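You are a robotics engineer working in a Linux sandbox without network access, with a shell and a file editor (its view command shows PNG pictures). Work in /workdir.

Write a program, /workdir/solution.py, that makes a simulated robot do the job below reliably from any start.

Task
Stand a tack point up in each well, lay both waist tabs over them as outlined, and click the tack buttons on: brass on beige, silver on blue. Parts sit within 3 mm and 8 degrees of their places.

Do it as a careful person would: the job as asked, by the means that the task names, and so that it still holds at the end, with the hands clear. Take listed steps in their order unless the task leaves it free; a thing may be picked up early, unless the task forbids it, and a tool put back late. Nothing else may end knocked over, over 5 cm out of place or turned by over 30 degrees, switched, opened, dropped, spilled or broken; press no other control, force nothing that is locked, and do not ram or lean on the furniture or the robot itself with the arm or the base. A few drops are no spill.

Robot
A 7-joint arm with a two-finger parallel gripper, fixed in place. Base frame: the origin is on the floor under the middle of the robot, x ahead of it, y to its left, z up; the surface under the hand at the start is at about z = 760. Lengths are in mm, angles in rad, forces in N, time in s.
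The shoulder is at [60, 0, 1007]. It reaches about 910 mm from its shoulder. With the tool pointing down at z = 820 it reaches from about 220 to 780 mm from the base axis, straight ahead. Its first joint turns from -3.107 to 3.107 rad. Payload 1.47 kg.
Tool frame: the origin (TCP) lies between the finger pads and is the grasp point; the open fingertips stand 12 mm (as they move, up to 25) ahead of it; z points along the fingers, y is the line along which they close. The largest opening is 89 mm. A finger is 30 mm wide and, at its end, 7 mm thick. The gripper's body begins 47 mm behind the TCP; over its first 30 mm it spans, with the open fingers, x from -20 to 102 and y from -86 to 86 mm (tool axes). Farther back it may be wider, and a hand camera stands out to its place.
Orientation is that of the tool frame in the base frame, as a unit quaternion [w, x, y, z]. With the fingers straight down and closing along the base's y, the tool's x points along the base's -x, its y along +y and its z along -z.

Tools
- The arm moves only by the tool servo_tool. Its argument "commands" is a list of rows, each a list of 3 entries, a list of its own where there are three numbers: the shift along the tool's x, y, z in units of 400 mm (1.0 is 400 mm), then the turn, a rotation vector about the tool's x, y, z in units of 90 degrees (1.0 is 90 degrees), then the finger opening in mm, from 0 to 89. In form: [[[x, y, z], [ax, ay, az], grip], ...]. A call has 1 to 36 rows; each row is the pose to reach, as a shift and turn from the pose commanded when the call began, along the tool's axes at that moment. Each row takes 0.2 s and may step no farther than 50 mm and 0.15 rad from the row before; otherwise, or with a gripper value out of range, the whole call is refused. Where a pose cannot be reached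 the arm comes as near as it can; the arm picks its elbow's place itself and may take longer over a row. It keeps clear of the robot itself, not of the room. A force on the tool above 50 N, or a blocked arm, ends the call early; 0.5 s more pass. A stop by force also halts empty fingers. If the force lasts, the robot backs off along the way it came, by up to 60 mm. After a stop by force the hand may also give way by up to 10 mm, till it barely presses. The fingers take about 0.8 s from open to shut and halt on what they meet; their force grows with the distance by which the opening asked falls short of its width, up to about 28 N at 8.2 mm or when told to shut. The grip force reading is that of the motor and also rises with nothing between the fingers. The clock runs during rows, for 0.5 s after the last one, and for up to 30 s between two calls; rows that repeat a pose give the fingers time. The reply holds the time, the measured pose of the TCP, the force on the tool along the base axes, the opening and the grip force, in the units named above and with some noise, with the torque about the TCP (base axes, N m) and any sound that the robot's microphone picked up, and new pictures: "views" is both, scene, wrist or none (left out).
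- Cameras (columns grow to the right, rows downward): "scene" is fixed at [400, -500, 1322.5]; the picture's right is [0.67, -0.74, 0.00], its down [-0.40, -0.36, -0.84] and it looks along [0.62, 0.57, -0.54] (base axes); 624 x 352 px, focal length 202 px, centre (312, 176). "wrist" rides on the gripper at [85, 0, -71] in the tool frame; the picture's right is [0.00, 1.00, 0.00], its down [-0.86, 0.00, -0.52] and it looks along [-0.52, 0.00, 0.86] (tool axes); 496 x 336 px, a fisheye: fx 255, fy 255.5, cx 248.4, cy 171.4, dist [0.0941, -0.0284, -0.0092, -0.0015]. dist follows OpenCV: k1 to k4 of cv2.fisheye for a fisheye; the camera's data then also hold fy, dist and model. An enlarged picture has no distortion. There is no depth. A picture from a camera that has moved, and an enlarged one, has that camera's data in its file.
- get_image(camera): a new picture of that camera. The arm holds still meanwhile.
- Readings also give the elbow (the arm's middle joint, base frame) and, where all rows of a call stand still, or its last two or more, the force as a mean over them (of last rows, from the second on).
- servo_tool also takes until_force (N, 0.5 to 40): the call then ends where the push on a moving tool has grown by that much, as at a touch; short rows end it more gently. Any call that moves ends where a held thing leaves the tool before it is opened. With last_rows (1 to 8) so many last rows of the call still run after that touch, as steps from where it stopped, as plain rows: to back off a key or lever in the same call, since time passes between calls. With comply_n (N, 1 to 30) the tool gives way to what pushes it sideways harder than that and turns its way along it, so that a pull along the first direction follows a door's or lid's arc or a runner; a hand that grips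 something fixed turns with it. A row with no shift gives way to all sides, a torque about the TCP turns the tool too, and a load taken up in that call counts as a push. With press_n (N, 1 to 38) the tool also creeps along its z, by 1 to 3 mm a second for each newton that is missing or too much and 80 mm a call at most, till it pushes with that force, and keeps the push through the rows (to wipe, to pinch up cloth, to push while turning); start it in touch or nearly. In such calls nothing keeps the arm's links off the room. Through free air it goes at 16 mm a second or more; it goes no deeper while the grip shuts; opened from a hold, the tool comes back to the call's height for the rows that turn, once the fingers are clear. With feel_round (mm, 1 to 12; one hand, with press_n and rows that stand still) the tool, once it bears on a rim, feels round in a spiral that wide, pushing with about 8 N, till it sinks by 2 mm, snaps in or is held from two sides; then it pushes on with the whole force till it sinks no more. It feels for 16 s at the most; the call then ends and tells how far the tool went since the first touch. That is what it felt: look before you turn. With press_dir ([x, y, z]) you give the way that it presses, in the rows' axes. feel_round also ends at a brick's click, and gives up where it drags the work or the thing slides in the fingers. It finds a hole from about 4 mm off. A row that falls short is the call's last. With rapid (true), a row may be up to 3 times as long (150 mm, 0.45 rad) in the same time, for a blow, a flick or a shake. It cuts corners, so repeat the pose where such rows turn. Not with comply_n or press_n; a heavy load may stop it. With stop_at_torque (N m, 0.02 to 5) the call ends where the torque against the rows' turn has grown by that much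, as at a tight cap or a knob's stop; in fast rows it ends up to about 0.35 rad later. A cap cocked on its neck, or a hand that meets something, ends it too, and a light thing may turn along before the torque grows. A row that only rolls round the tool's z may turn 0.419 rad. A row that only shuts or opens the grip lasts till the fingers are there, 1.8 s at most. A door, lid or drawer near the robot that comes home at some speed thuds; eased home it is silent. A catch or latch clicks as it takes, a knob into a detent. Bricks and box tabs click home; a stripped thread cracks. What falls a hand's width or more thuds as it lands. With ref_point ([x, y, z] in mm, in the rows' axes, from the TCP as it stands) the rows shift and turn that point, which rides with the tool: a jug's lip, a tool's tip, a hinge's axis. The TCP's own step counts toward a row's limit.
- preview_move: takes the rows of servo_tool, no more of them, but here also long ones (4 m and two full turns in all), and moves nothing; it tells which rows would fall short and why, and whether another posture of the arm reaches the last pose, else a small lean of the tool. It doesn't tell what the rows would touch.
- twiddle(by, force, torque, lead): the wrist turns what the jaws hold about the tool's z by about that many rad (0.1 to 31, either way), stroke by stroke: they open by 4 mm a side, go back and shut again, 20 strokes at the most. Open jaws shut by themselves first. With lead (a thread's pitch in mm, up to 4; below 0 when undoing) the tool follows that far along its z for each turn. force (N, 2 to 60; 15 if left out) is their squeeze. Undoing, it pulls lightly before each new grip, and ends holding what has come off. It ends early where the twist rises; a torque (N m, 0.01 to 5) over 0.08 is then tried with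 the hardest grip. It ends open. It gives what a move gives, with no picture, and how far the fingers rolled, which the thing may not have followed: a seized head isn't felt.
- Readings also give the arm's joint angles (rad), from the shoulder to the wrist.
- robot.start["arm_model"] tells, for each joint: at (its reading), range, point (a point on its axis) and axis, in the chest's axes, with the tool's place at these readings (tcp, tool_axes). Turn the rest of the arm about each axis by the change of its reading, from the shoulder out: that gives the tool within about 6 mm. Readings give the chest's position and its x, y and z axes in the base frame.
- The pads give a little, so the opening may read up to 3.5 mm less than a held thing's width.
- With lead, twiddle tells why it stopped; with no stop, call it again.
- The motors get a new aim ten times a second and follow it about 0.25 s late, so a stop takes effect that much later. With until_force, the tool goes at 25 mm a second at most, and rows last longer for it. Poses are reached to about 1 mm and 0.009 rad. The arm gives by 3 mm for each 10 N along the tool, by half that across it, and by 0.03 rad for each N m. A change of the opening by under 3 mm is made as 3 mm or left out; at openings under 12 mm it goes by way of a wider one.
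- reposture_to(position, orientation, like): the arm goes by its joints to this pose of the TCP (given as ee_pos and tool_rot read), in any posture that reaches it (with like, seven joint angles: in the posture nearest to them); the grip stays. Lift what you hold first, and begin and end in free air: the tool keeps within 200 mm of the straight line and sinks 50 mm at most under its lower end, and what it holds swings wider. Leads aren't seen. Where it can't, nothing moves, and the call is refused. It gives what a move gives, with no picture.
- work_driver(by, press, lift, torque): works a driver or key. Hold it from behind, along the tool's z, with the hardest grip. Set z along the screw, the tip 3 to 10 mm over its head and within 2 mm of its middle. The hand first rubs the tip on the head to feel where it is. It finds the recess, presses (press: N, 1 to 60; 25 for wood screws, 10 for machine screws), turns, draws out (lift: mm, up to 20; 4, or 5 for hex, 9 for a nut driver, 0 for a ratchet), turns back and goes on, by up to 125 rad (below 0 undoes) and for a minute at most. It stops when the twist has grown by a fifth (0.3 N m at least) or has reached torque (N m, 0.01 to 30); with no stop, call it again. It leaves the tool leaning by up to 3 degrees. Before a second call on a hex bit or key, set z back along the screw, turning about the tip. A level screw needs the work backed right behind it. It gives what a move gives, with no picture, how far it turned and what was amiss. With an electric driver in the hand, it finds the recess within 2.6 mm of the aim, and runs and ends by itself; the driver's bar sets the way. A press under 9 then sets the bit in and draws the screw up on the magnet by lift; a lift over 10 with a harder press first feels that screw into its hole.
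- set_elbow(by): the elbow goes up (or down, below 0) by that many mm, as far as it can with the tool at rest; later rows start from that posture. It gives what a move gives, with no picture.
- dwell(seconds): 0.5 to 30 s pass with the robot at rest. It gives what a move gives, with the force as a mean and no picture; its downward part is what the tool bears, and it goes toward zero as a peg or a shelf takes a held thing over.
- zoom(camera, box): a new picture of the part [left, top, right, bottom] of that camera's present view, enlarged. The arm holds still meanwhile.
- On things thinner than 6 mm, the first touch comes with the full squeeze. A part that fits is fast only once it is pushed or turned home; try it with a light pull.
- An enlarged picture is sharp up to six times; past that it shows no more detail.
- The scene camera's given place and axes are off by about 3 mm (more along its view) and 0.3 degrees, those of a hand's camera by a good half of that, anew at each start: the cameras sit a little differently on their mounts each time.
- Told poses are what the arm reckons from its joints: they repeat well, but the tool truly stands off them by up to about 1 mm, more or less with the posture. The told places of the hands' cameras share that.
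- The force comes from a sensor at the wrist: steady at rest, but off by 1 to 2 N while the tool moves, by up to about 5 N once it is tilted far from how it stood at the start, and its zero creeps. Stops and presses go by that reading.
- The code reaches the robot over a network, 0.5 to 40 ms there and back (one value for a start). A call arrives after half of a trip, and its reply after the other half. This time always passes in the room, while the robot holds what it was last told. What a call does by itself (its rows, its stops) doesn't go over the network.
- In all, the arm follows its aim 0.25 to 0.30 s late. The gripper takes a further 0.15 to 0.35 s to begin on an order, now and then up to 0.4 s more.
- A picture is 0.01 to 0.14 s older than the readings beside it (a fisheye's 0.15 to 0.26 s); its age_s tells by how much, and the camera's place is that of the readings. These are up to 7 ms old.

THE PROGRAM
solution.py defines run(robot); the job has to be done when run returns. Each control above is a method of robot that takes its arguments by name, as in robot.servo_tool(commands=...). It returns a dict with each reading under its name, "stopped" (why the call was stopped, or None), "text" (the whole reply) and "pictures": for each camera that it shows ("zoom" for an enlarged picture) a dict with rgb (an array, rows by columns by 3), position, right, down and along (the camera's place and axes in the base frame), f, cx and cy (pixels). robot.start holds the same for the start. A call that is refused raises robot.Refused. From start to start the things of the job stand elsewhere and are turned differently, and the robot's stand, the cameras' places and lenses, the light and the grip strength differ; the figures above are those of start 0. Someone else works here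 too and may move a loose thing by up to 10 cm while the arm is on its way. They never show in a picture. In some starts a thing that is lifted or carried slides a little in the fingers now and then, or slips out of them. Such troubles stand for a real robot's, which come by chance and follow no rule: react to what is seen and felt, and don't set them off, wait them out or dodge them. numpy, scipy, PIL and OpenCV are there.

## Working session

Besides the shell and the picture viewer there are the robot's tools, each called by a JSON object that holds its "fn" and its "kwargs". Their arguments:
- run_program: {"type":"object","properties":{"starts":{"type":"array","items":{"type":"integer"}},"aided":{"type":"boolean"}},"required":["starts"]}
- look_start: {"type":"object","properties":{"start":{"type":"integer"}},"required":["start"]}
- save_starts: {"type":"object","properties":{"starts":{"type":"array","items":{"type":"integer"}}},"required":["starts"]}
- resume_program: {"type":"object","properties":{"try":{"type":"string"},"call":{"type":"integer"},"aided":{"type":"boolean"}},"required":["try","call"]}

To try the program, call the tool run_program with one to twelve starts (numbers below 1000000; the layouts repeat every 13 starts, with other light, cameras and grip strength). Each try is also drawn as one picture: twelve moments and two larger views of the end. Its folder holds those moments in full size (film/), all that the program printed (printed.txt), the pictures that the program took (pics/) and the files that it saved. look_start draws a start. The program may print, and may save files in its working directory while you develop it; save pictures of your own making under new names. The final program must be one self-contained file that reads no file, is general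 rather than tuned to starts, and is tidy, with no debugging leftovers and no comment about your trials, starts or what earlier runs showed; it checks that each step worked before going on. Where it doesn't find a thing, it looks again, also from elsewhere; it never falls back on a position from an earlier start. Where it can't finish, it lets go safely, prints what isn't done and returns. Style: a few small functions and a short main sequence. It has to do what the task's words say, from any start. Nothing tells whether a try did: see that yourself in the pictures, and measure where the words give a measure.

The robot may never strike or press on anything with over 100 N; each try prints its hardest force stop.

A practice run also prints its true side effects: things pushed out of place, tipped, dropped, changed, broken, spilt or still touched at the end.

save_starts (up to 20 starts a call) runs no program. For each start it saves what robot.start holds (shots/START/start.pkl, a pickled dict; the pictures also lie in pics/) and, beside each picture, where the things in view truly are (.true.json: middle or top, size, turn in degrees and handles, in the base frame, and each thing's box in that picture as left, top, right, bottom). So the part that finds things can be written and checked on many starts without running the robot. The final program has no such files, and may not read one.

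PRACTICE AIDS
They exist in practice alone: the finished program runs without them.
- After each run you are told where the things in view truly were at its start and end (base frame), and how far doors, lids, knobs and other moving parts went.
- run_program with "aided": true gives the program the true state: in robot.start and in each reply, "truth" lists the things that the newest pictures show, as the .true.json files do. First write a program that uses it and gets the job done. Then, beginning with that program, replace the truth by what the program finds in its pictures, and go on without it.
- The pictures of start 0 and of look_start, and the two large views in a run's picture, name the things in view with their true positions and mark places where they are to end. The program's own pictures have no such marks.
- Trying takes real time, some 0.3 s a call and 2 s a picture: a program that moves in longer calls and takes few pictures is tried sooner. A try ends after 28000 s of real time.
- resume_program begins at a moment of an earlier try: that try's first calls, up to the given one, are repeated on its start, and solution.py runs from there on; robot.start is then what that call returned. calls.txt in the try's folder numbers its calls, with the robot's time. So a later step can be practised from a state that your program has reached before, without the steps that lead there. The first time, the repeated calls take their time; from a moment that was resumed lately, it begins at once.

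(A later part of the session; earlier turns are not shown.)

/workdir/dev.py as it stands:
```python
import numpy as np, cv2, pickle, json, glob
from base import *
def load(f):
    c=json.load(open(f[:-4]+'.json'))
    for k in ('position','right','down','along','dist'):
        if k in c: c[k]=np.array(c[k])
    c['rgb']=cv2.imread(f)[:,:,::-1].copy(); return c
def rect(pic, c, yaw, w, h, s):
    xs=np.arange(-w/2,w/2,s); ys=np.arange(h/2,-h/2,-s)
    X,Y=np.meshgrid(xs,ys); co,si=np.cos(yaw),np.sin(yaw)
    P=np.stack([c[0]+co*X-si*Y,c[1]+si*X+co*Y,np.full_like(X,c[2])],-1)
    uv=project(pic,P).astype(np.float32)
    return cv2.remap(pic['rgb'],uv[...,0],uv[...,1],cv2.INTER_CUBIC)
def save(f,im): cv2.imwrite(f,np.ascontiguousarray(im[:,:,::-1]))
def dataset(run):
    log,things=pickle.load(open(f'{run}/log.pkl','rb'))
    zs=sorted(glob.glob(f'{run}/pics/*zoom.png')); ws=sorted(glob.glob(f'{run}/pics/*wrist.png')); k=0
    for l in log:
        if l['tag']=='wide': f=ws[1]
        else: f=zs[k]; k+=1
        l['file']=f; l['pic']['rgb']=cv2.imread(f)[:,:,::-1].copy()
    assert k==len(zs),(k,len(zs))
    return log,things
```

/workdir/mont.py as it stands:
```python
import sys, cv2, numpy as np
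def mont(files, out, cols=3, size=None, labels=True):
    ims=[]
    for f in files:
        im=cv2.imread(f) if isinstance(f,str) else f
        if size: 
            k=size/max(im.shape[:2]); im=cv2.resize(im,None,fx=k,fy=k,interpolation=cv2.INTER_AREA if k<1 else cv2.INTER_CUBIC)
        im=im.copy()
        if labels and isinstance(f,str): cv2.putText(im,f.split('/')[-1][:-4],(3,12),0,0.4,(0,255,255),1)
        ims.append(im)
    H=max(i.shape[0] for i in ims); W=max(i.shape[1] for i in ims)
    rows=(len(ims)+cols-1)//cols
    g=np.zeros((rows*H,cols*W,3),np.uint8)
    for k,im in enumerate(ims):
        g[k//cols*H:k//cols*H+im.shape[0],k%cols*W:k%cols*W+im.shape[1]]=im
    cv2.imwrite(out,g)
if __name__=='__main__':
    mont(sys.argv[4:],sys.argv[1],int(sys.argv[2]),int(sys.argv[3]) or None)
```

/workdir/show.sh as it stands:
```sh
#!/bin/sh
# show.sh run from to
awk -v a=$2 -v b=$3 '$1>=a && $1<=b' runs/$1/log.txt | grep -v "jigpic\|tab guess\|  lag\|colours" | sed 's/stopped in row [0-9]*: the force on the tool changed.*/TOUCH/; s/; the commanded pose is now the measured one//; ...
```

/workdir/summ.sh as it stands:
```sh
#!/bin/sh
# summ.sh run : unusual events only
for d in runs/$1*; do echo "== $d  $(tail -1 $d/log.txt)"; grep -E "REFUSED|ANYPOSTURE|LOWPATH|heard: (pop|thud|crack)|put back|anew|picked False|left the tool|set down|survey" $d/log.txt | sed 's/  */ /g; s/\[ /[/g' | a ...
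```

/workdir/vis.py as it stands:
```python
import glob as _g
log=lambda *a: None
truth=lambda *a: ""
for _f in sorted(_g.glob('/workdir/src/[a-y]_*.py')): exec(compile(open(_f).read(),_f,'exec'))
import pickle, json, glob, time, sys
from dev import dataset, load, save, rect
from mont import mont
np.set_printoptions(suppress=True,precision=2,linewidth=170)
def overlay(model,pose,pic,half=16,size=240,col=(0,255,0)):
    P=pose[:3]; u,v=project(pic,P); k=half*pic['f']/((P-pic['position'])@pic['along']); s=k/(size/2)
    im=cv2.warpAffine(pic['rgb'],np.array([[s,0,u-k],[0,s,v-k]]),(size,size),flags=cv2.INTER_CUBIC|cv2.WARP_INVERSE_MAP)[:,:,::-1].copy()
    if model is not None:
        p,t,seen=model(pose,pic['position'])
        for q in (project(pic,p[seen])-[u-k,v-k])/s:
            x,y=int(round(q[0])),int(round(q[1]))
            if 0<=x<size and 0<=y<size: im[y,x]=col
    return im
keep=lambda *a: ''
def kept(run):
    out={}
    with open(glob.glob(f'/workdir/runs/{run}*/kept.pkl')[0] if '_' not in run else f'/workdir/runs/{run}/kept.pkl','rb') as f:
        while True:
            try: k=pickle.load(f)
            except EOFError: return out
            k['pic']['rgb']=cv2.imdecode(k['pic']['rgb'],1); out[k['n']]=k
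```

{"fn": "run_program", "kwargs": {"starts": [40,43,44,46,48,49], "aided": true}}

```text
start 40: the program ran to its end; ended at 1245 s after 812 calls; force stops 0; side effects: none; picture: runs/023_start40/film.png
truly, at the start (base frame, mm): button jig middle [345.0, 491.0, 766.0], turned -47.0 degrees; beige waist tab middle [243.0, 584.0, 774.0], turned 49.0 degrees; copper tack middle [324.0, 326.0, 767.0], turned 54.0 degrees; copper tack middle [480.0, 536.0, 767.0], turned 52.0 degrees; copper tack middle [247.0, 420.0, 767.0], turned 34.0 degrees; blue waist tab middle [188.0, 631.0, 774.0], turned 49.0 degrees; copper tack middle [219.0, 442.0, 767.0], turned 69.0 degrees; copper tack middle [451.0, 204.0, 767.0], turned -83.0 degrees; copper tack middle [160.0, 435.0, 767.0], turned -172.0 degrees; brass tack button middle [515.0, 376.0, 771.0], turned 106.0 degrees; brass tack button middle [481.0, 238.0, 765.0], turned -163.0 degrees; brass tack button middle [591.0, 383.0, 768.0], turned 11.0 degrees; silver tack button middle [272.0, 383.0, 765.0], turned -147.0 degrees; silver tack button middle [513.0, 275.0, 765.0], turned -128.0 degrees; silver tack button middle [329.0, 277.0, 765.0], turned -112.0 degrees; green button board middle [450.0, 330.0, 763.0], turned -45.0 degrees
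truly, at the end (base frame, mm): button jig middle [345.0, 491.0, 766.0], turned -47.0 degrees; beige waist tab middle [321.0, 465.0, 775.0], turned -47.0 degrees; blue waist tab middle [371.0, 512.0, 775.0], turned -47.0 degrees; brass tack button middle [285.0, 505.0, 783.0], turned -29.0 degrees; brass tack button middle [312.0, 476.0, 783.0], turned 114.0 degrees; brass tack button middle [348.0, 437.0, 783.0], turned 116.0 degrees; silver tack button middle [362.0, 523.0, 783.0], turned 134.0 degrees; silver tack button middle [398.0, 483.0, 783.0], turned 152.0 degrees; silver tack button middle [335.0, 552.0, 783.0], turned -152.0 degrees; denim patch middle [386.0, 623.0, 763.0], its own corners [[333.0, 608.0, 761.0], [396.0, 579.0, 761.0], [436.0, 637.0, 761.0], [374.0, 665.0, 761.0]], 100% lying open; twill facing strip middle [492.0, 600.0, 763.0], its own corners [[393.0, 559.0, 761.0], [431.0, 517.0, 761.0], [585.0, 645.0, 766.0], [548.0, 687.0, 761.0]], 100% lying open; green button board middle [450.0, 330.0, 763.0], turned -45.0 degrees; pencil middle [564.0, 428.0, 764.0], turned -49.0 degrees; tab rest middle [213.0, 604.0, 766.0], turned -41.0 degrees; empty bobbin middle [443.0, 705.0, 770.0], turned -45.0 degrees; black bobbin middle [478.0, 695.0, 770.0], turned -45.0 degrees
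truly, parts that move: sliders drawer slides from 0 (shut) to 110 (open) mm: 0 at the start, 0 to 0 on the way, 0 at the end; spares drawer slides from 0 (shut) to 110 (open) mm: 0 at the start, 0 to 0 on the way, 0 at the end

start 43: the program ran to its end; ended at 1138 s after 767 calls; force stops 0; side effects: none; picture: runs/023_start43/film.png
truly, at the start (base frame, mm): button jig middle [191.0, 545.0, 766.0], turned -45.0 degrees; beige waist tab middle [84.0, 650.0, 774.0], turned 50.0 degrees; copper tack middle [402.0, 474.0, 767.0], turned -66.0 degrees; copper tack middle [361.0, 409.0, 773.0], turned -105.0 degrees; blue waist tab middle [29.0, 696.0, 774.0], turned 50.0 degrees; copper tack middle [344.0, 602.0, 767.0], turned 134.0 degrees; copper tack middle [94.0, 478.0, 767.0], turned 48.0 degrees; copper tack middle [110.0, 452.0, 767.0], turned 132.0 degrees; brass tack button middle [428.0, 421.0, 765.0], turned 109.0 degrees; brass tack button middle [272.0, 285.0, 771.0], turned -149.0 degrees; brass tack button middle [478.0, 433.0, 765.0], turned 57.0 degrees; silver tack button middle [291.0, 350.0, 771.0], turned -152.0 degrees; silver tack button middle [200.0, 406.0, 765.0], turned 52.0 degrees; silver tack button middle [281.0, 406.0, 771.0], turned 122.0 degrees; mending basket middle [689.0, 138.0, 1015.0], turned -45.0 degrees; green button board middle [310.0, 366.0, 763.0], turned -48.0 degrees
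truly, at the end (base frame, mm): button jig middle [191.0, 545.0, 766.0], turned -45.0 degrees; beige waist tab middle [168.0, 518.0, 775.0], turned -45.0 degrees; blue waist tab middle [216.0, 567.0, 775.0], turned -45.0 degrees; brass tack button middle [159.0, 529.0, 783.0], turned 23.0 degrees; brass tack button middle [130.0, 558.0, 783.0], turned 166.0 degrees; brass tack button middle [197.0, 491.0, 783.0], turned -77.0 degrees; silver tack button middle [207.0, 577.0, 783.0], turned 133.0 degrees; silver tack button middle [245.0, 539.0, 783.0], turned 15.0 degrees; silver tack button middle [178.0, 605.0, 783.0], turned 37.0 degrees; denim patch middle [244.0, 693.0, 763.0], its own corners [[191.0, 678.0, 761.0], [255.0, 650.0, 761.0], [294.0, 708.0, 761.0], [232.0, 736.0, 761.0]], 100% lying open; twill facing strip middle [350.0, 671.0, 763.0], its own corners [[251.0, 630.0, 761.0], [290.0, 587.0, 761.0], [444.0, 716.0, 766.0], [407.0, 758.0, 761.0]], 100% lying open; green button board middle [310.0, 366.0, 763.0], turned -48.0 degrees; pencil middle [439.0, 508.0, 764.0], turned -51.0 degrees; tab rest middle [54.0, 670.0, 766.0], turned -40.0 degrees; empty bobbin middle [302.0, 776.0, 770.0], turned -45.0 degrees; black bobbin middle [337.0, 766.0, 770.0], turned -45.0 degrees
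truly, parts that move: sliders drawer slides from 0 (shut) to 110 (open) mm: 0 at the start, 0 to 0 on the way, 0 at the end; thimbles drawer slides from 0 (shut) to 110 (open) mm: 0 at the start, 0 to 0 on the way, 0 at the end; spares drawer slides from 0 (shut) to 110 (open) mm: 0 at the start, 0 to 0 on the way, 0 at the end; pins drawer slides from 0 (shut) to 110 (open) mm: 0 at the start, 0 to 0 on the way, 0 at the end

start 44: the program ran to its end; ended at 1490 s after 967 calls; force stops 0; side effects: none; picture: runs/023_start44/film.png
truly, at the start (base frame, mm): button jig middle [439.0, 439.0, 766.0], turned -45.0 degrees; beige waist tab middle [303.0, 519.0, 774.0], turned 45.0 degrees; blue waist tab middle [252.0, 570.0, 774.0], turned 45.0 degrees; brass tack button middle [316.0, 402.0, 765.0], turned 104.0 degrees; brass tack button middle [395.0, 277.0, 765.0], turned 16.0 degrees; silver tack button middle [632.0, 223.0, 765.0], turned -164.0 degrees; silver tack button middle [654.0, 424.0, 769.0], turned -51.0 degrees; silver tack button middle [579.0, 445.0, 765.0], turned -58.0 degrees; tab rest middle [274.0, 542.0, 766.0], turned -45.0 degrees
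truly, at the end (base frame, mm): button jig middle [439.0, 439.0, 766.0], turned -45.0 degrees; beige waist tab middle [416.0, 413.0, 775.0], turned -45.0 degrees; blue waist tab middle [464.0, 460.0, 775.0], turned -45.0 degrees; brass tack button middle [406.0, 423.0, 783.0], turned 49.0 degrees; brass tack button middle [378.0, 452.0, 783.0], turned 20.0 degrees; brass tack button middle [444.0, 385.0, 783.0], turned 87.0 degrees; silver tack button middle [426.0, 500.0, 783.0], turned 114.0 degrees; silver tack button middle [493.0, 433.0, 783.0], turned 80.0 degrees; silver tack button middle [455.0, 471.0, 783.0], turned -141.0 degrees; green button board middle [556.0, 294.0, 763.0], turned -45.0 degrees; denim patch middle [492.0, 587.0, 763.0], its own corners [[439.0, 572.0, 761.0], [502.0, 544.0, 761.0], [542.0, 602.0, 761.0], [480.0, 630.0, 761.0]], 100% lying open; twill facing strip middle [598.0, 565.0, 763.0], its own corners [[499.0, 524.0, 761.0], [537.0, 481.0, 761.0], [692.0, 610.0, 766.0], [654.0, 652.0, 761.0]], 100% lying open; pencil middle [686.0, 403.0, 764.0], turned -51.0 degrees; empty bobbin middle [549.0, 670.0, 770.0], turned -45.0 degrees; tab rest middle [274.0, 542.0, 766.0], turned -45.0 degrees; black bobbin middle [585.0, 660.0, 770.0], turned -45.0 degrees
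truly, parts that move: spares drawer slides from 0 (shut) to 110 (open) mm: 0 at the start, 0 to 0 on the way, 0 at the end; sliders drawer slides from 0 (shut) to 110 (open) mm: 0 at the start, 0 to 0 on the way, 0 at the end

start 46: the program ran to its end; ended at 1939 s after 1232 calls; force stops 0; side effects: none; picture: runs/023_start46/film.png
truly, at the start (base frame, mm): button jig middle [346.0, 495.0, 766.0], turned -54.0 degrees; beige waist tab middle [262.0, 616.0, 774.0], turned 41.0 degrees; copper tack middle [180.0, 536.0, 767.0], turned -15.0 degrees; blue waist tab middle [214.0, 671.0, 774.0], turned 41.0 degrees; brass tack button middle [526.0, 540.0, 765.0], turned 162.0 degrees; brass tack button middle [415.0, 292.0, 768.0], turned -78.0 degrees; brass tack button middle [503.0, 447.0, 771.0], turned -165.0 degrees; silver tack button middle [240.0, 449.0, 765.0], turned -22.0 degrees; silver tack button middle [653.0, 386.0, 765.0], turned 154.0 degrees; silver tack button middle [494.0, 228.0, 765.0], turned -154.0 degrees; tab rest middle [235.0, 641.0, 766.0], turned -49.0 degrees
truly, at the end (base frame, mm): button jig middle [346.0, 495.0, 766.0], turned -54.0 degrees; beige waist tab middle [319.0, 472.0, 775.0], turned -54.0 degrees; blue waist tab middle [374.0, 511.0, 775.0], turned -54.0 degrees; brass tack button middle [288.0, 516.0, 783.0], turned 36.0 degrees; brass tack button middle [343.0, 441.0, 783.0], turned -1.0 degrees; brass tack button middle [311.0, 484.0, 783.0], turned 119.0 degrees; silver tack button middle [366.0, 524.0, 783.0], turned -110.0 degrees; silver tack button middle [343.0, 556.0, 783.0], turned 38.0 degrees; silver tack button middle [398.0, 480.0, 783.0], turned 121.0 degrees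; green button board middle [488.0, 367.0, 763.0], turned -45.0 degrees; denim patch middle [421.0, 658.0, 763.0], its own corners [[368.0, 643.0, 761.0], [432.0, 615.0, 761.0], [471.0, 672.0, 761.0], [409.0, 701.0, 761.0]], 100% lying open; twill facing strip middle [527.0, 636.0, 763.0], its own corners [[428.0, 594.0, 761.0], [466.0, 552.0, 761.0], [621.0, 681.0, 766.0], [583.0, 723.0, 761.0]], 100% lying open; pencil middle [623.0, 472.0, 764.0], turned -48.0 degrees; tab rest middle [235.0, 641.0, 766.0], turned -49.0 degrees; empty bobbin middle [478.0, 741.0, 770.0], turned -45.0 degrees; black bobbin middle [514.0, 731.0, 770.0], turned -45.0 degrees
truly, parts that move: spares drawer slides from 0 (shut) to 110 (open) mm: 0 at the start, 0 to 0 on the way, 0 at the end; pins drawer slides from 0 (shut) to 110 (open) mm: 0 at the start, 0 to 0 on the way, 0 at the end

start 48: the program ran to its end; ended at 1525 s after 996 calls; force stops 0; side effects: none; picture: runs/023_start48/film.png
truly, at the start (base frame, mm): button jig middle [297.0, 510.0, 766.0], turned -45.0 degrees; beige waist tab middle [205.0, 621.0, 774.0], turned 51.0 degrees; copper tack middle [451.0, 557.0, 767.0], turned 169.0 degrees; copper tack middle [338.0, 343.0, 773.0], turned 53.0 degrees; copper tack middle [419.0, 475.0, 770.0], turned -123.0 degrees; blue waist tab middle [150.0, 667.0, 774.0], turned 51.0 degrees; copper tack middle [545.0, 443.0, 764.0], turned 147.0 degrees; copper tack middle [507.0, 327.0, 767.0], turned -44.0 degrees; copper tack middle [439.0, 256.0, 767.0], turned 21.0 degrees; brass tack button middle [192.0, 430.0, 765.0], turned -169.0 degrees; brass tack button middle [413.0, 541.0, 765.0], turned -168.0 degrees; brass tack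 button middle [470.0, 394.0, 771.0], turned -121.0 degrees; silver tack button middle [393.0, 225.0, 765.0], turned 146.0 degrees; silver tack button middle [353.0, 382.0, 771.0], turned 43.0 degrees; silver tack button middle [229.0, 398.0, 765.0], turned -8.0 degrees; tab rest middle [175.0, 641.0, 766.0], turned -39.0 degrees
truly, at the end (base frame, mm): button jig middle [298.0, 510.0, 766.0], turned -45.0 degrees; beige waist tab middle [274.0, 483.0, 775.0], turned -45.0 degrees; blue waist tab middle [322.0, 531.0, 775.0], turned -45.0 degrees; brass tack button middle [236.0, 522.0, 783.0], turned 117.0 degrees; brass tack button middle [265.0, 494.0, 783.0], turned 113.0 degrees; brass tack button middle [303.0, 456.0, 783.0], turned 153.0 degrees; silver tack button middle [313.0, 542.0, 783.0], turned 91.0 degrees; silver tack button middle [285.0, 570.0, 783.0], turned -37.0 degrees; silver tack button middle [351.0, 503.0, 783.0], turned -102.0 degrees; green button board middle [420.0, 377.0, 763.0], turned -45.0 degrees; denim patch middle [350.0, 658.0, 763.0], its own corners [[297.0, 643.0, 761.0], [361.0, 614.0, 761.0], [401.0, 672.0, 761.0], [339.0, 701.0, 761.0]], 100% lying open; twill facing strip middle [456.0, 636.0, 763.0], its own corners [[357.0, 594.0, 761.0], [396.0, 552.0, 761.0], [550.0, 681.0, 766.0], [513.0, 723.0, 761.0]], 100% lying open; pencil middle [544.0, 474.0, 764.0], turned -51.0 degrees; tab rest middle [175.0, 641.0, 766.0], turned -39.0 degrees; empty bobbin middle [408.0, 741.0, 770.0], turned -45.0 degrees; black bobbin middle [443.0, 731.0, 770.0], turned -45.0 degrees

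start 49: the program ran to its end; ended at 1253 s after 834 calls; force stops 0; side effects: none; picture: runs/023_start49/film.png
truly, at the start (base frame, mm): button jig middle [405.0, 431.0, 766.0], turned -47.0 degrees; beige waist tab middle [285.0, 496.0, 774.0], turned 45.0 degrees; copper tack middle [270.0, 372.0, 767.0], turned -171.0 degrees; copper tack middle [351.0, 264.0, 767.0], turned -111.0 degrees; copper tack middle [395.0, 285.0, 767.0], turned -77.0 degrees; blue waist tab middle [234.0, 547.0, 774.0], turned 45.0 degrees; brass tack button middle [568.0, 439.0, 765.0], turned -42.0 degrees; brass tack button middle [457.0, 149.0, 765.0], turned -48.0 degrees; brass tack button middle [304.0, 390.0, 765.0], turned -129.0 degrees; silver tack button middle [372.0, 327.0, 765.0], turned 167.0 degrees; silver tack button middle [477.0, 268.0, 771.0], turned -157.0 degrees; silver tack button middle [614.0, 215.0, 765.0], turned 158.0 degrees; green button board middle [520.0, 259.0, 763.0], turned -45.0 degrees
truly, at the end (base frame, mm): button jig middle [405.0, 431.0, 766.0], turned -47.0 degrees; beige waist tab middle [380.0, 405.0, 775.0], turned -47.0 degrees; blue waist tab middle [430.0, 452.0, 775.0], turned -47.0 degrees; brass tack button middle [408.0, 376.0, 783.0], turned -136.0 degrees; brass tack button middle [344.0, 445.0, 783.0], turned -101.0 degrees; brass tack button middle [371.0, 416.0, 783.0], turned 149.0 degrees; silver tack button middle [421.0, 463.0, 783.0], turned 151.0 degrees; silver tack button middle [394.0, 491.0, 783.0], turned 116.0 degrees; silver tack button middle [459.0, 423.0, 783.0], turned 76.0 degrees; denim patch middle [456.0, 552.0, 763.0], its own corners [[403.0, 537.0, 761.0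], [467.0, 508.0, 761.0], [507.0, 566.0, 761.0], [445.0, 595.0, 761.0]], 100% lying open; twill facing strip middle [562.0, 530.0, 763.0], its own corners [[463.0, 488.0, 761.0], [502.0, 446.0, 761.0], [656.0, 575.0, 766.0], [619.0, 616.0, 761.0]], 100% lying open; green button board middle [520.0, 259.0, 763.0], turned -45.0 degrees; pencil middle [650.0, 368.0, 764.0], turned -51.0 degrees; empty bobbin middle [514.0, 634.0, 770.0], turned -45.0 degrees; black bobbin middle [549.0, 625.0, 770.0], turned -45.0 degrees; bobbin dish middle [530.0, 630.0, 769.0], turned -45.0 degrees
truly, parts that move: sliders drawer slides from 0 (shut) to 110 (open) mm: 0 at the start, 0 to 0 on the way, 0 at the end; spares drawer slides from 0 (shut) to 110 (open) mm: 0 at the start, 0 to 0 on the way, 0 at the end; thimbles drawer slides from 0 (shut) to 110 (open) mm: 0 at the start, 0 to 0 on the way, 0 at the end
```

```bash
cd /workdir
./summ.sh 023; grep -h "LOWPATH" runs/023*/log.txt | sed 's/  */ /g' | cut -c1-140 | head; grep -c "heard: snap" runs/023*/log.txt
```

```text
== runs/023_start40   812 1245 end
   survey:  69
   jig:  747 795
   set:  566
== runs/023_start43   767 1138 end
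   survey:  69
   jig:  636 754
== runs/023_start44   967 1490 end
   picked:  274 562
   survey:  72 702
   slip:  273
   jig:  954
   set:  352 887
== runs/023_start46  1223 1939 end
   picked:  894
   survey:  72
   jig:  1128 1163 1210
   REFUSED:  514 514 955 956 956 957 957 957 958
   ANYPOSTURE:  515
   set:  138 343 455 529 925 963
== runs/023_start48   985 1525 end
   put:  559
   survey:  69 761
   jig:  912
   REFUSED:  321 322 322 323 323 323 324 324 324 325 325
   ANYPOSTURE:  326
   set:  248 330
== runs/023_start49   834 1253 end
   survey:  69
   set:  195
runs/023_start40/log.txt:6
runs/023_start43/log.txt:6
runs/023_start44/log.txt:6
runs/023_start46/log.txt:6
runs/023_start48/log.txt:6
runs/023_start49/log.txt:6
```

View /workdir/runs/023_start46/film.png

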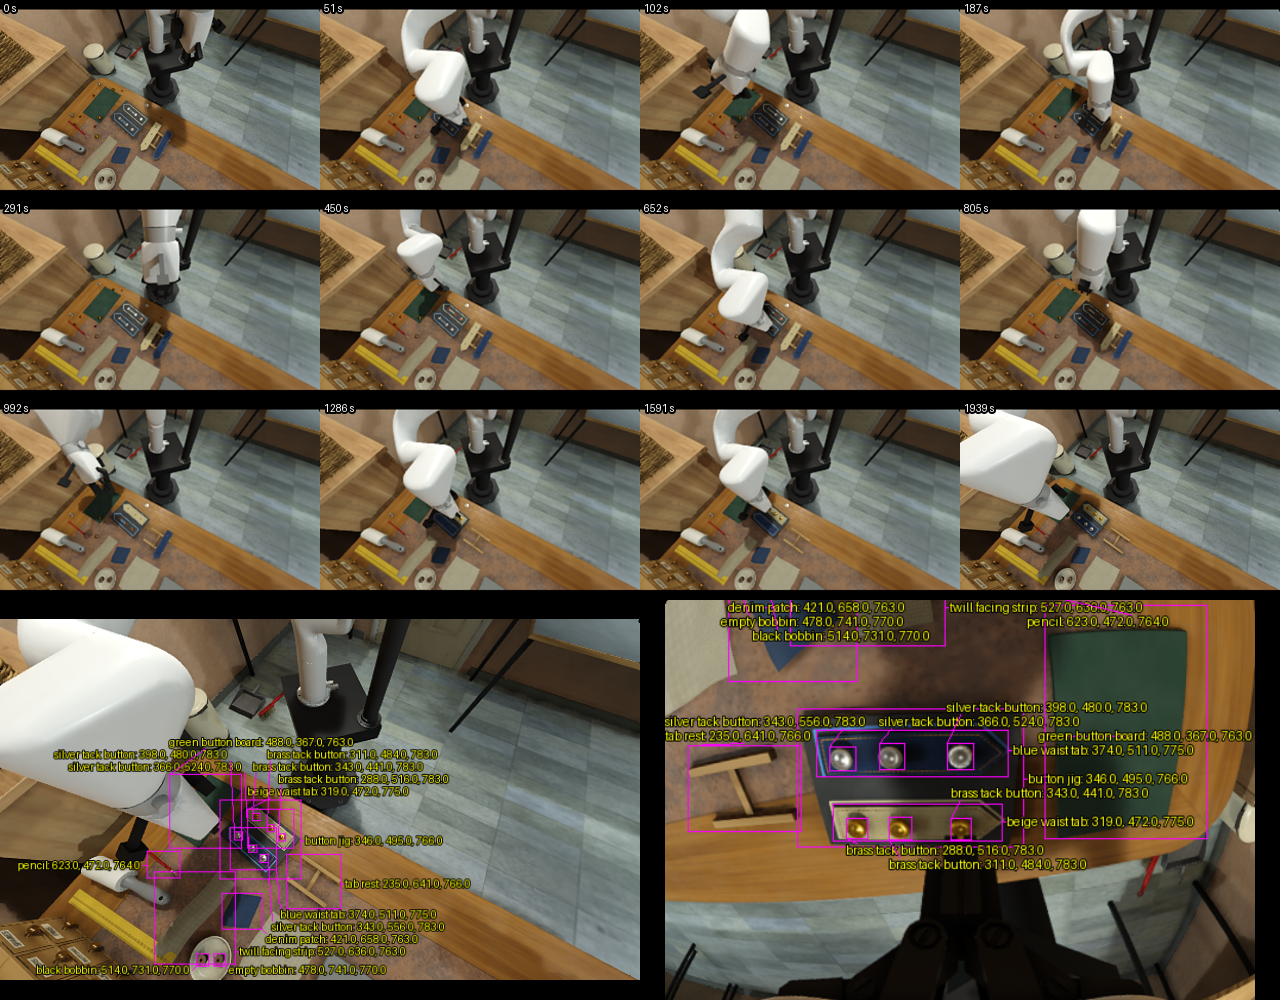

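```bash
cd /workdir && grep -h "REFUSED\|ANYPOST" runs/023_start46/log.txt runs/023_start48/log.txt | sed 's/  */ /g; s/REFUSED reposture_to.*moved//; s/reposture_to[^[]*//' | cut -c1-190; echo; ./show.sh 023_start48 535 600 | grep -v "jig " | cut -c1-130; echo; ./show.sh 023_start46 320 545 | grep -E "grasp|set down|identify|picked F"
```

```text
 514 801  [ 1.02 -0.19 0.02 2.06 0.01 0.73 -0. ] [ 330. 466. 1104.] [302. 417. 940.] [0.143, -0.519, 0.834, -0.126] 3.09
 514 801  [ 1.02 -0.19 0.02 2.06 0.01 0.73 -0. ] [ 330. 466. 1104.] [302. 417. 940.] [0.143, -0.519, 0.834, -0.126] 3.09
 515 801 ANYPOSTURE [-0.08 0.07 1.29 2.14 -0.55 0.98 -2.73]
 955 1505  [ 1.26 0.24 -0.03 1.81 0.2 1.16 -1.99] [198. 504. 940.] [458. 509. 940.] [0.0, 0.828, -0.0, 0.561] 0.91
 956 1506  [ 1.24 0.2 -0.01 1.58 0.18 1.42 -1.94] [ 198. 504. 1040.] [458. 509. 940.] [0.0, 0.828, -0.0, 0.561] 0.91
 956 1506  [ 1.24 0.2 -0.01 1.58 0.18 1.42 -1.94] [ 198. 504. 1040.] [458. 509. 940.] [0.0, 0.828, -0.0, 0.561] 0
 957 1508  [ 1.24 0.2 -0.01 1.59 0.18 1.42 -1.94] [ 198. 504. 1040.] [459. 511. 940.] [0.049, 0.825, -0.072, 0.558] 1.08
 957 1508  [ 1.24 0.2 -0.01 1.59 0.18 1.42 -1.94] [ 198. 504. 1040.] [459. 511. 940.] [0.049, 0.825, -0.072, 0.558] 1.08
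 957 1508  [ 1.24 0.2 -0.01 1.59 0.18 1.42 -1.94] [ 198. 504. 1040.] [459. 511. 940.] [0.049, 0.825, -0.072, 0.558] 0
 958 1509  [ 1.24 0.2 -0.01 1.59 0.18 1.42 -1.94] [ 198. 504. 1040.] [462. 499. 940.] [-0.192, 0.778, 0.283, 0.527] 0.19
 321 493  [ 1.94 0.36 -0.79 2.27 1.25 -0.35 -0.79] [425. 438. 940.] [150. 528. 940.] [0.036, 0.935, 0.34, -0.098] 0.70
 322 494  [ 1.64 0.2 -0.5 1.86 2.2 -0.53 -1.98] [ 424. 438. 1040.] [150. 528. 940.] [0.036, 0.935, 0.34, -0.098] 0.70
 322 494  [ 1.64 0.2 -0.5 1.86 2.2 -0.53 -1.98] [ 424. 438. 1040.] [150. 528. 940.] [0.036, 0.935, 0.34, -0.098] 0
 323 496  [ 1.64 0.2 -0.5 1.86 2.2 -0.53 -1.98] [ 424. 438. 1040.] [153. 522. 940.] [0.018, 0.979, 0.173, -0.103] 1.05
 323 496  [ 1.64 0.2 -0.5 1.86 2.2 -0.53 -1.98] [ 424. 438. 1040.] [153. 522. 940.] [0.018, 0.979, 0.173, -0.103] 1.05
 323 496  [ 1.64 0.2 -0.5 1.86 2.2 -0.53 -1.98] [ 424. 438. 1040.] [153. 522. 940.] [0.018, 0.979, 0.173, -0.103] 0
 324 497  [ 1.64 0.2 -0.5 1.86 2.2 -0.53 -1.98] [ 424. 438. 1040.] [154. 518. 940.] [0.009, 0.991, 0.087, -0.104] 1.22
 324 497  [ 1.64 0.2 -0.5 1.86 2.2 -0.53 -1.98] [ 424. 438. 1040.] [154. 518. 940.] [0.009, 0.991, 0.087, -0.104] 1.22
 324 497  [ 1.64 0.2 -0.5 1.86 2.2 -0.53 -1.98] [ 424. 438. 1040.] [154. 518. 940.] [0.009, 0.991, 0.087, -0.104] 0
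 325 498  [ 1.64 0.2 -0.5 1.86 2.2 -0.53 -1.98] [ 424. 438. 1040.] [152. 507. 940.] [-0.018, 0.979, -0.173, -0.103] 1.74
 325 498  [ 1.64 0.2 -0.5 1.86 2.2 -0.53 -1.98] [ 424. 438. 1040.] [152. 507. 940.] [-0.018, 0.979, -0.173, -0.103] 1.74
 326 498 ANYPOSTURE [ 0.8 0.95 1.13 1.13 2.5 -1.4 -1.05]

 535 819 shut 18.80 [0.5, -0.2, 0.3]
 537 822 picked True 18.80
 541 827 upright 8 -inf 0.78 [-0.37 -0.52 0. ] T:copper [0.4 -0.4 -4.7] tilt 0 #54
 542 827 upright 11 -inf 0.84 [-1.01 -0.73 0. ] T:brass [-0.8 -0.9 -1.8] tilt 0 #55
 542 827 in hand [0.19 0.08 23.39] [-1.03 -0.14 23.39] [0.19 -0.13 22. ]
 544 832 lower [0.32 0.87 8.46] TOUCH
 547 838 lower [-0.14 -0.11 4.06] TOUCH
 550 843 lower [0.69 -0.14 11.86] TOUCH
 553 848 lower [-0.66 0.24 7.06] TOUCH
 556 852 lower [-0.2 -0.89 12.36] TOUCH
 559 858 lower [-0.48 0.87 7.16] TOUCH
 559 858 put back [468.7 394.8 797.1]
 566 877 lower [0. 0.2 0. ] TOUCH
 573 886 upright 11 -inf 0.09 [4.6 -5.06 0. ] T:copper [-1.7 -2.5 -3.7] tilt 2 #57
 584 899 identify 0.19 0.16 tack [244.8 528.88 781.84] 76.47 [0.18 0.26] T:copper [-10.8 -8.9 -1.8] tilt 2
 584 899 identify 0.28 0.25 tack [231.8 544.57 772.95] 90.14 [0.15 0.24] T:none
 584 899 try brass button 0.87 [191.54 429.67]
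 594 919 identify 0.63 0.88 brass button [191.1 430.53 767.11] 0.66 [0.54 1.21] T:brass [0.9 -0.5 -2.1] tilt 0
 595 919 grasp 0.16 0.00 w 18.90 pitch 0.00 rel 0.00 left 0.00 roll -0.82 [0. 0. 23.15]

 322 488 identify 0.85 0.53 tack [345.08 557.88 779.31] 15.81 [1.2 0.65] T:copper [-1.1 -0.9 -0.3] tilt 16
 323 488 grasp 2.40 1.61 w 4.00 pitch 0.81 rel -12.03 left 2.97 roll 0.47 [11.78 0. 23. ]
 343 530 set down [0.04 0.36 0.25] roll 0.61 4.10 T:copper [-0.4 -1. 0.2] tilt 4
 356 547 identify 0.80 0.28 tack [202.05 507.63 767.4 ] 0.89 [1.24 0.62] T:copper [-0.1 -0.6 0.6] tilt 0
 357 547 grasp 0.12 0.00 w 4.00 pitch 0.00 rel 0.00 left 0.00 roll 1.67 [11. -0. 23.1]
 397 609 identify 0.78 0.31 tack [610.13 410.27 768.03] 1.36 [1.4 0.72] T:copper [-1.1 -1.3 -1. ] tilt 0
 398 609 grasp 0.90 0.00 w 4.00 pitch 0.00 rel 0.00 left 0.00 roll -2.17 [11. 0. 23.1]
 434 674 identify 0.86 0.55 tack [367.68 525.44 779.46] 16.58 [1.17 0.65] T:copper [-0.7 -0.4 -0.5] tilt 16
 435 674 grasp 2.70 1.62 w 4.00 pitch 1.58 rel -12.03 left 2.97 roll 0.45 [11.78 0. 23. ]
 455 714 set down [0.22 0.74 0.3 ] roll 0.79 4.10 T:copper [0.2 -0.1 0.2] tilt 3
 468 732 identify 0.84 0.30 tack [201.1 507.86 767.49] 0.88 [1.24 0.62] T:copper [-0.1 -0.9 0.5] tilt 0
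 469 732 grasp 0.13 0.00 w 4.00 pitch 0.00 rel 0.00 left 0.00 roll 1.67 [11. -0. 23.1]
 509 792 identify 0.74 0.28 tack [634.33 444.03 770.14] 45.70 [1.43 0.67] T:copper [-0.3 -1. -0.1] tilt 46
 510 792 grasp 3.48 2.93 w 4.00 pitch -6.59 rel 35.00 left 0.00 roll 2.71 [-12.53 0.64 24.22]
 529 849 set down [-0.68 0.19 0.7 ] roll -2.72 4.10 T:copper [-0.1 -1.2 0.5] tilt 1
 542 869 identify 0.83 0.29 tack [200.75 508.04 767.92] 0.31 [1.23 0.62] T:copper [-0.8 -1. 0.1] tilt 0
 543 869 grasp 0.12 0.00 w 4.00 pitch 0.00 rel 0.00 left 0.00 roll 1.50 [11. 0. 23.1]
```

```bash
cd /workdir && ./show.sh 023_start46 270 312 | cut -c1-120 | tail -22; echo; ./show.sh 023_start46 404 422 | cut -c1-120; echo; cat stats.py | head -40
```

```text
 270 412 upright 15 -inf 0.88 [0.13 -0.02 0. ] T:copper [-0.8 0.1 0.3] tilt 0 #22
 270 412 lean 0.30
 270 412 ===== tack 1 of the blue row
 273 415 jig 0.79 0.66 [-0.61 0.1 ] -0.02
 274 415 upright 15 -inf 0.44 [0.14 -0.2 0. ] T:none #24
 274 415 try tack 0.65 [366.01 314.81]
 285 428 identify 0.76 0.29 tack [365.99 312.83 767.18] 0.56 [1.32 0.65] T:copper [-1. -0.8 -0.2] tilt 0
 286 428 grasp 0.08 0.00 w 4.00 pitch 0.00 rel 0.00 left 0.00 roll -1.50 [11. -0. 23.1]
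 292 444 near 0.81 [0.89 -0.79 0. ] T:copper [-1.9 -0. -0.2] tilt 0
 294 449 lower [0.35 -0.01 0.12] 
 295 450 shut 4.10 [0.3, 0.3, -0.2]
 297 454 picked True 4.10
 300 458 jig 0.77 0.64 [-0.19 0.2 ] 0.03
 301 458 upright 15 2.50 0.92 [1.66 0.21 0. ] T:copper [1.7 0.8 -0.2] tilt 0 #26
 301 458 in hand [11.25 -0.24 23.21] [12.72 0.54 23.21] [11.25 0.53 25.1 ]
 303 464 lower [0.17 -0.31 0.56] TOUCH
 309 472 jig 0.80 0.66 [0.03 -0.09] -0.02
 310 472 upright 15 -inf 0.72 [1.76 0.68 0. ] T:copper [0. -0.1 1.3] tilt 16 #28

 404 628 near 0.84 [0.04 0. 0. ] T:copper [-1.2 -1.3 -1. ] tilt 0
 406 633 lower [-0.01 0.2 -0.03] 
 407 635 shut 4.10 [0.4, 0.1, -0.4]
 409 639 picked True 4.10
 412 644 jig 0.88 0.69 [-0.2 0.14] -0.01
 413 644 upright 15 2.50 0.90 [1.79 0.29 0. ] T:copper [1.4 -0.4 -1.1] tilt 0 #36
 413 644 in hand [10.91 -0.28 23.08] [12.53 0.53 23.08] [10.91 0.52 25.15]
 415 650 lower [0.16 0.35 0.91] TOUCH
 421 657 jig 0.88 0.68 [0.11 -0.09] -0.01
 422 657 upright 15 -inf 0.71 [1.12 1.28 0. ] T:copper [-0.5 0.4 1.3] tilt 16 #38
 422 657 lean 15.34

import sys,re,glob,numpy as np,collections
np.set_printoptions(suppress=True,precision=2,linewidth=200)
S=collections.defaultdict(list)
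for pat in sys.argv[1:]:
  for f in sorted(glob.glob(f'runs/{pat}*/log.txt')):
    for l in open(f):
        w=l.split()[2:]; T=re.search(r'T:(\w+)',l); T=T.group(1) if T else '?'
        nums=lambda s:[float(x) for x in re.findall(r'-?\d+\.?\d*',s)]
        if w[0]=='upright':
            near = T not in('none','beige','blue') 
            S[f'upright h{w[1]} f{w[2]} '+('true' if near else 'none')].append(float(w[3]))
        elif w[0]=='near': S['near '+T].append(float(w[1]))
        elif w[0]=='identify':
            tilt=re.search(r'tilt (\d+)',l); 
            S['identify '+T+(' tilted' if tilt and int(tilt.group(1))>5 else '')].append(max(float(w[1]),float(w[2])))
        elif w[0]=='jig' and w[1]!='anew': S['jig'].append(float(w[1]))
        elif w[0] in('tack','button','tab') and w[1]=='put': S[w[0]+' put'].append(float(w[2]))
        elif w[0]=='lag': v=nums(l.split('lag')[1]); S['lag'].append(np.hypot(*v[:2])); S['after lag'].append(np.hypot(*v[3:5]))
        elif w[0]=='press' and w[-2]=='1' or w[0]=='press' and ' 1 ' in l[-12:]: S['click at'].append(float(w[1]))
for k in sorted(S):
    v=np.sort(S[k]); print(f'{k:28s} n={len(v):3d}', v if len(v)<12 else f'{v[:4]} med {np.median(v):.2f} {v[-4:]}')
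```

```bash
cd /workdir && python3 - <<'EOF'
from vis import *
K=kept('023_start48'); ims=[]
for n in (54,55,57):
    k=K[n]; P=k['data'][2]; ims.append(overlay(None,np.r_[P,0,0],k['pic'],half=26,size=300))
    print(n,[(t['name'][:6],t['centre'],t['tilt']) for t in k['truth'] if np.linalg.norm(np.array(t['centre'])-P)<30], P, k['p'])
K=kept('023_start46')
for n in (26,28,36):
    k=K[n]; P=k['data'][2]; ims.append(overlay(None,np.r_[P,0,0],k['pic'],half=22,size=300))
cv2.imwrite('v/a.png',np.vstack([np.hstack(ims[:3]),np.hstack(ims[3:])]))
EOF
grep -h "in hand" runs/02[03]*/log.txt | grep -v "tab in" | sed 's/[][]/ /g' | awk '{d=$8-$5; printf "%s %.1f\n", ($5>8?"tack":"btn"), d}' | sort -k1,1 -k2,2n | awk '{s[$1]=s[$1]" "$2} END{for(k in s) print k, s[k]}'
```

```text
54 [('copper', [236.0, 522.0, 777.0], 0)] [235.6  522.38 781.73] [235.6 522.8 855.2]
55 [('brass ', [235.0, 522.0, 830.0], 0)] [235.79 522.88 831.81] [235.6 522.8 855.2]
57 [('copper', [234.0, 520.0, 780.0], 2)] [235.65 522.48 783.73] [235.7 522.7 854.8]
btn  -1.2 -1.2 -1.0 -0.9 -0.9 -0.6 -0.5 -0.5 -0.3 -0.1 -0.1 -0.1 0.0 0.0 0.0 0.1 0.1 0.2 0.4 0.4 0.5 0.5 0.6 0.6 0.6 0.6 0.7 0.7 0.8 0.8 0.8 0.8 0.8 0.9 0.9 1.0 1.0 1.1 1.1 1.2 1.2 1.4 1.4 1.5 1.6 1.8 1.8
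tack  -1.4 -0.9 -0.8 -0.7 -0.7 -0.5 -0.5 -0.5 -0.4 -0.4 -0.3 -0.3 -0.3 -0.3 -0.1 -0.1 0.0 0.1 0.1 0.1 0.1 0.1 0.2 0.2 0.2 0.2 0.2 0.2 0.3 0.4 0.4 0.5 0.5 0.5 0.5 0.6 0.6 0.6 0.8 0.8 0.8 0.9 0.9 0.9 1.0 1.0 1.0 1.1 1.1 1.2 1.5 1.6 1.9 2.1
```

View /workdir/v/a.png

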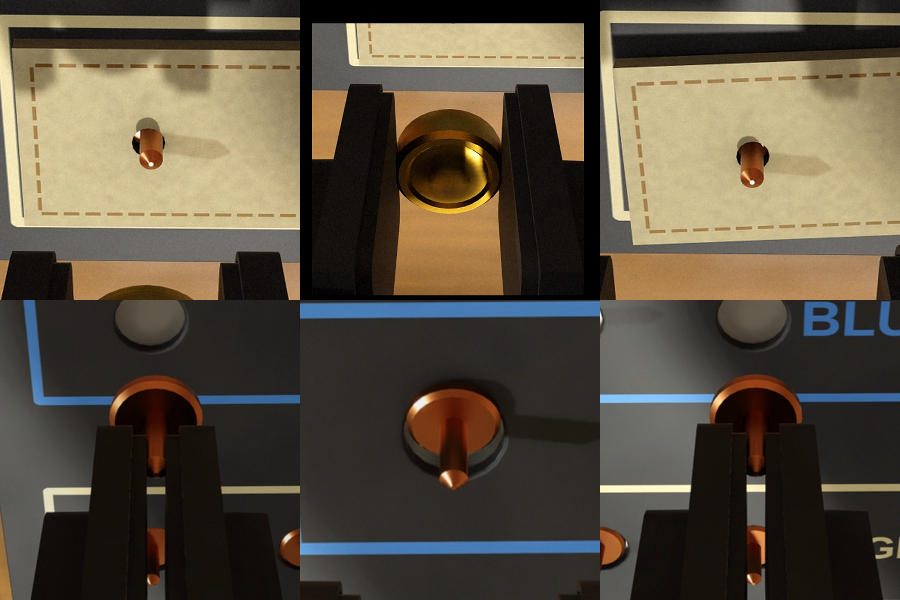

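```bash
cd /workdir && cat > t_hand.py <<'EOF'
from vis import *
import re
rows={'t':[],'b':[]}
for d in sorted(glob.glob('runs/02[03]*')+glob.glob('runs/017*')):
    L=open(d+'/log.txt').read().splitlines(); K={}
    with open(d+'/kept.pkl','rb') as f:
        while True:
            try: k=pickle.load(f); K[k['n']]=(k['p'],k['R'],k['truth'])
            except EOFError: break
    for i,l in enumerate(L):
        if ' in hand' in l and 'tab' not in l:
            v=np.array([float(x) for x in re.findall(r'-?\d+\.\d*',l.split('in hand')[1])]).reshape(3,3)
            n=int(L[i-1].split('#')[1]); p,R,T=K[n]; P=p+R@v[0]
            t=min(T,key=lambda t:np.linalg.norm(np.array(t['centre'])-P)); tr=(np.array(t['centre'])-p)@R
            low=[float(re.findall(r'-?\d+\.\d*',m)[2]) for m in L[i+1:i+8] if 'lower' in m][:1]
            rows['t' if v[0,0]>8 else 'b'].append((d[5:],int(l.split()[0]),*(v[1]-v[0])[:2],*(tr-v[0]),low[0] if low else 0,v[2,2]-v[0,2]))
for k,r in rows.items():
    A=np.array([x[2:] for x in r]); print(k,len(A),'mean dx dy tx ty tz low dz',A.mean(0),'sd',A.std(0))
    for name,j in (('tx',2),('tz',4)):
        c=np.polyfit(A[:,0],A[:,j],1); print('  ',name,'vs dx',c,'res',np.std(A[:,j]-np.polyval(c,A[:,0])).round(2))
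    h=A[:,5]+A[:,6]; ok=A[:,5]<1.5; print('   touch height over nominal vs dx',np.polyfit(A[ok,0],h[ok],1))
    for x in r:
        if abs(x[2]-.4)>1.05 or abs(x[6])>1.6: print('    ',x[0],x[1],np.array(x[2:]))
EOF
python3 t_hand.py; ./show.sh 023_start48 596 650 | grep -v "jig " | cut -c1-120
```

```text
t 72 mean dx dy tx ty tz low dz [0.23 0.37 0.08 0.15 0.38 1.21 0.3 ] sd [0.72 0.7  0.74 0.46 0.81 1.15 0.92]
   tx vs dx [ 0.67 -0.07] res 0.57
   tz vs dx [0.27 0.32] res 0.79
   touch height over nominal vs dx [1.53 0.35]
     017_start28 606 [-1.19 -0.72 -0.25 -0.46 -1.48  1.81 -1.47]
     017_start29 565 [1.75 1.18 0.85 0.99 0.78 0.92 2.16]
     017_start38 139 [-0.8  -0.12 -1.59  0.32  0.05  3.52 -1.  ]
     020_start45 266 [-0.69  0.74 -0.67 -0.98  0.95  1.99 -0.89]
     023_start44 301 [ 1.88 -0.54  0.58  0.58  3.05  2.25  2.46]
     023_start46 98 [2.06 0.91 1.1  0.46 0.69 1.07 2.61]
     023_start46 301 [1.47 0.78 1.88 0.32 0.16 0.56 1.89]
     023_start46 413 [1.62 0.81 0.92 1.1  1.11 0.91 2.07]
     023_start48 95 [-1.45 -0.18 -0.88  0.56  1.95  2.62 -1.89]
     023_start48 278 [ 0.1  -0.13  0.45  1.2   2.45  1.57  0.12]
     023_start48 359 [-0.26 -1.2   1.02  0.18  1.67  1.29 -0.34]
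     023_start48 400 [-0.82  0.13  0.13  0.78  1.29  1.53 -1.06]
     023_start48 837 [-0.68 -0.17 -0.35  0.22  1.9   3.34 -0.89]
     023_start49 140 [-0.93  0.36 -1.61  0.46  0.84  1.6  -1.19]
b 68 mean dx dy tx ty tz low dz [ 0.37  0.28 -0.07  0.27  0.23  2.81  0.4 ] sd [0.88 0.7  0.74 0.48 0.71 1.65 0.95]
   tx vs dx [ 0.5  -0.26] res 0.6
   tz vs dx [-0.04  0.24] res 0.71
   touch height over nominal vs dx [0.78 0.91]
     017_start28 447 [-0.91  0.01 -0.85 -0.08 -0.6   2.02 -0.98]
     017_start28 497 [-0.79 -0.28 -0.24 -0.04 -0.39  1.9  -0.84]
     017_start28 547 [-0.73 -0.11 -1.15  0.38  0.04  1.86 -0.77]
     017_start29 769 [ 1.6   0.68 -0.27  0.4   0.43  4.32  1.51]
     017_start29 872 [2.65 1.25 0.33 1.35 1.1  4.16 2.62]
     017_start29 975 [1.71 1.13 0.46 0.41 0.25 4.75 1.84]
     017_start29 1030 [1.47 0.6  0.14 0.03 1.1  3.55 1.59]
     017_start37 537 [-0.78 -0.03 -0.64  0.63  0.08  2.5  -0.88]
     017_start37 636 [-0.68 -0.22 -0.16 -0.45  0.46  2.26 -0.76]
     017_start38 443 [-0.67 -0.2  -0.57  0.49 -1.02  1.37 -0.73]
     017_start38 871 [ 1.62 -0.66  1.39  0.24 -0.27  3.98  1.81]
     020_start45 528 [ 1.46  0.69  0.2  -0.51  0.86  0.57  1.67]
     020_start50 682 [1.85 1.03 1.03 0.9  0.13 4.1  2.1 ]
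     023_start43 668 [-0.87 -0.82 -0.46  0.01 -1.52  0.76 -0.82]
     023_start48 542 [-1.22 -0.22 -1.18  0.05  1.81  8.46 -1.39]
     023_start48 661 [-1.02 -0.79 -0.26 -0.07  1.    2.71 -1.15]
     023_start48 788 [-0.93 -0.23 -1.08  0.84  2.05  3.28 -1.07]
     023_start48 886 [-0.63 -0.09 -0.04  1.16  1.62  2.57 -0.63]
     023_start48 944 [-1.21 -0.36 -1.18  0.21  1.67  3.62 -1.38]
     023_start49 633 [ 1.6   0.69  0.39 -0.02  0.11  3.84  1.8 ]
     023_start49 793 [ 1.83  0.51  0.12 -0.15  0.8   3.85  2.07]
 601 931 near 0.86 [-0.02 -0.2 0. ] T:brass [0.9 -0.3 -2.1] tilt 0
 603 936 lower [0.13 -0.03 0.24] 
 604 938 shut 18.00 [-0.1, -0.3, -0.3]
 606 941 picked True 18.00
 610 945 upright 8 -inf 0.73 [-3.68 -4.27 0. ] T:copper [-1.3 -2.5 -1.7] tilt 2 #59
 611 945 upright 11 -inf 0.80 [-0.48 -0.22 0. ] T:brass [0.1 -0.2 -1.4] tilt 0 #60
 611 945 in hand [0.06 -0.14 23.39] [-0.44 -0.32 23.39] [0.06 -0.32 22.82]
 613 951 lower [-0.01 0.89 2.84] TOUCH
 620 958 upright 11 -inf 0.95 [-1.24 -0.98 0. ] T:brass [0.5 -0.4 0.3] tilt 0 #62
 623 965 lower [-0.25 -0.04 1.11] TOUCH
 624 968 press 15 [-0.2, -3.4, 15.2] [0.35 2.46 0.11] 0 None
 625 972 heard: snap
 625 972 press 22 [0.0, -2.9, 22.2] [0.65 1.76 -0.59] 1 None
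 628 977 ===== brass button 2
 632 979 upright 11 -inf 0.08 [2.67 -3.75 0. ] T:copper [0.2 -0.5 -6.7] tilt 0 #64
 632 979 try brass button 0.80 [412.21 541.01]
 644 996 identify 0.51 0.84 brass button [412.17 541.62 766.5 ] 0.72 [0.78 1.24] T:brass [0.8 -0.6 -1.5] tilt 0
 645 996 grasp 0.37 0.00 w 18.90 pitch 0.00 rel 0.00 left 0.00 roll -1.27 [0. 0. 23.15]
```

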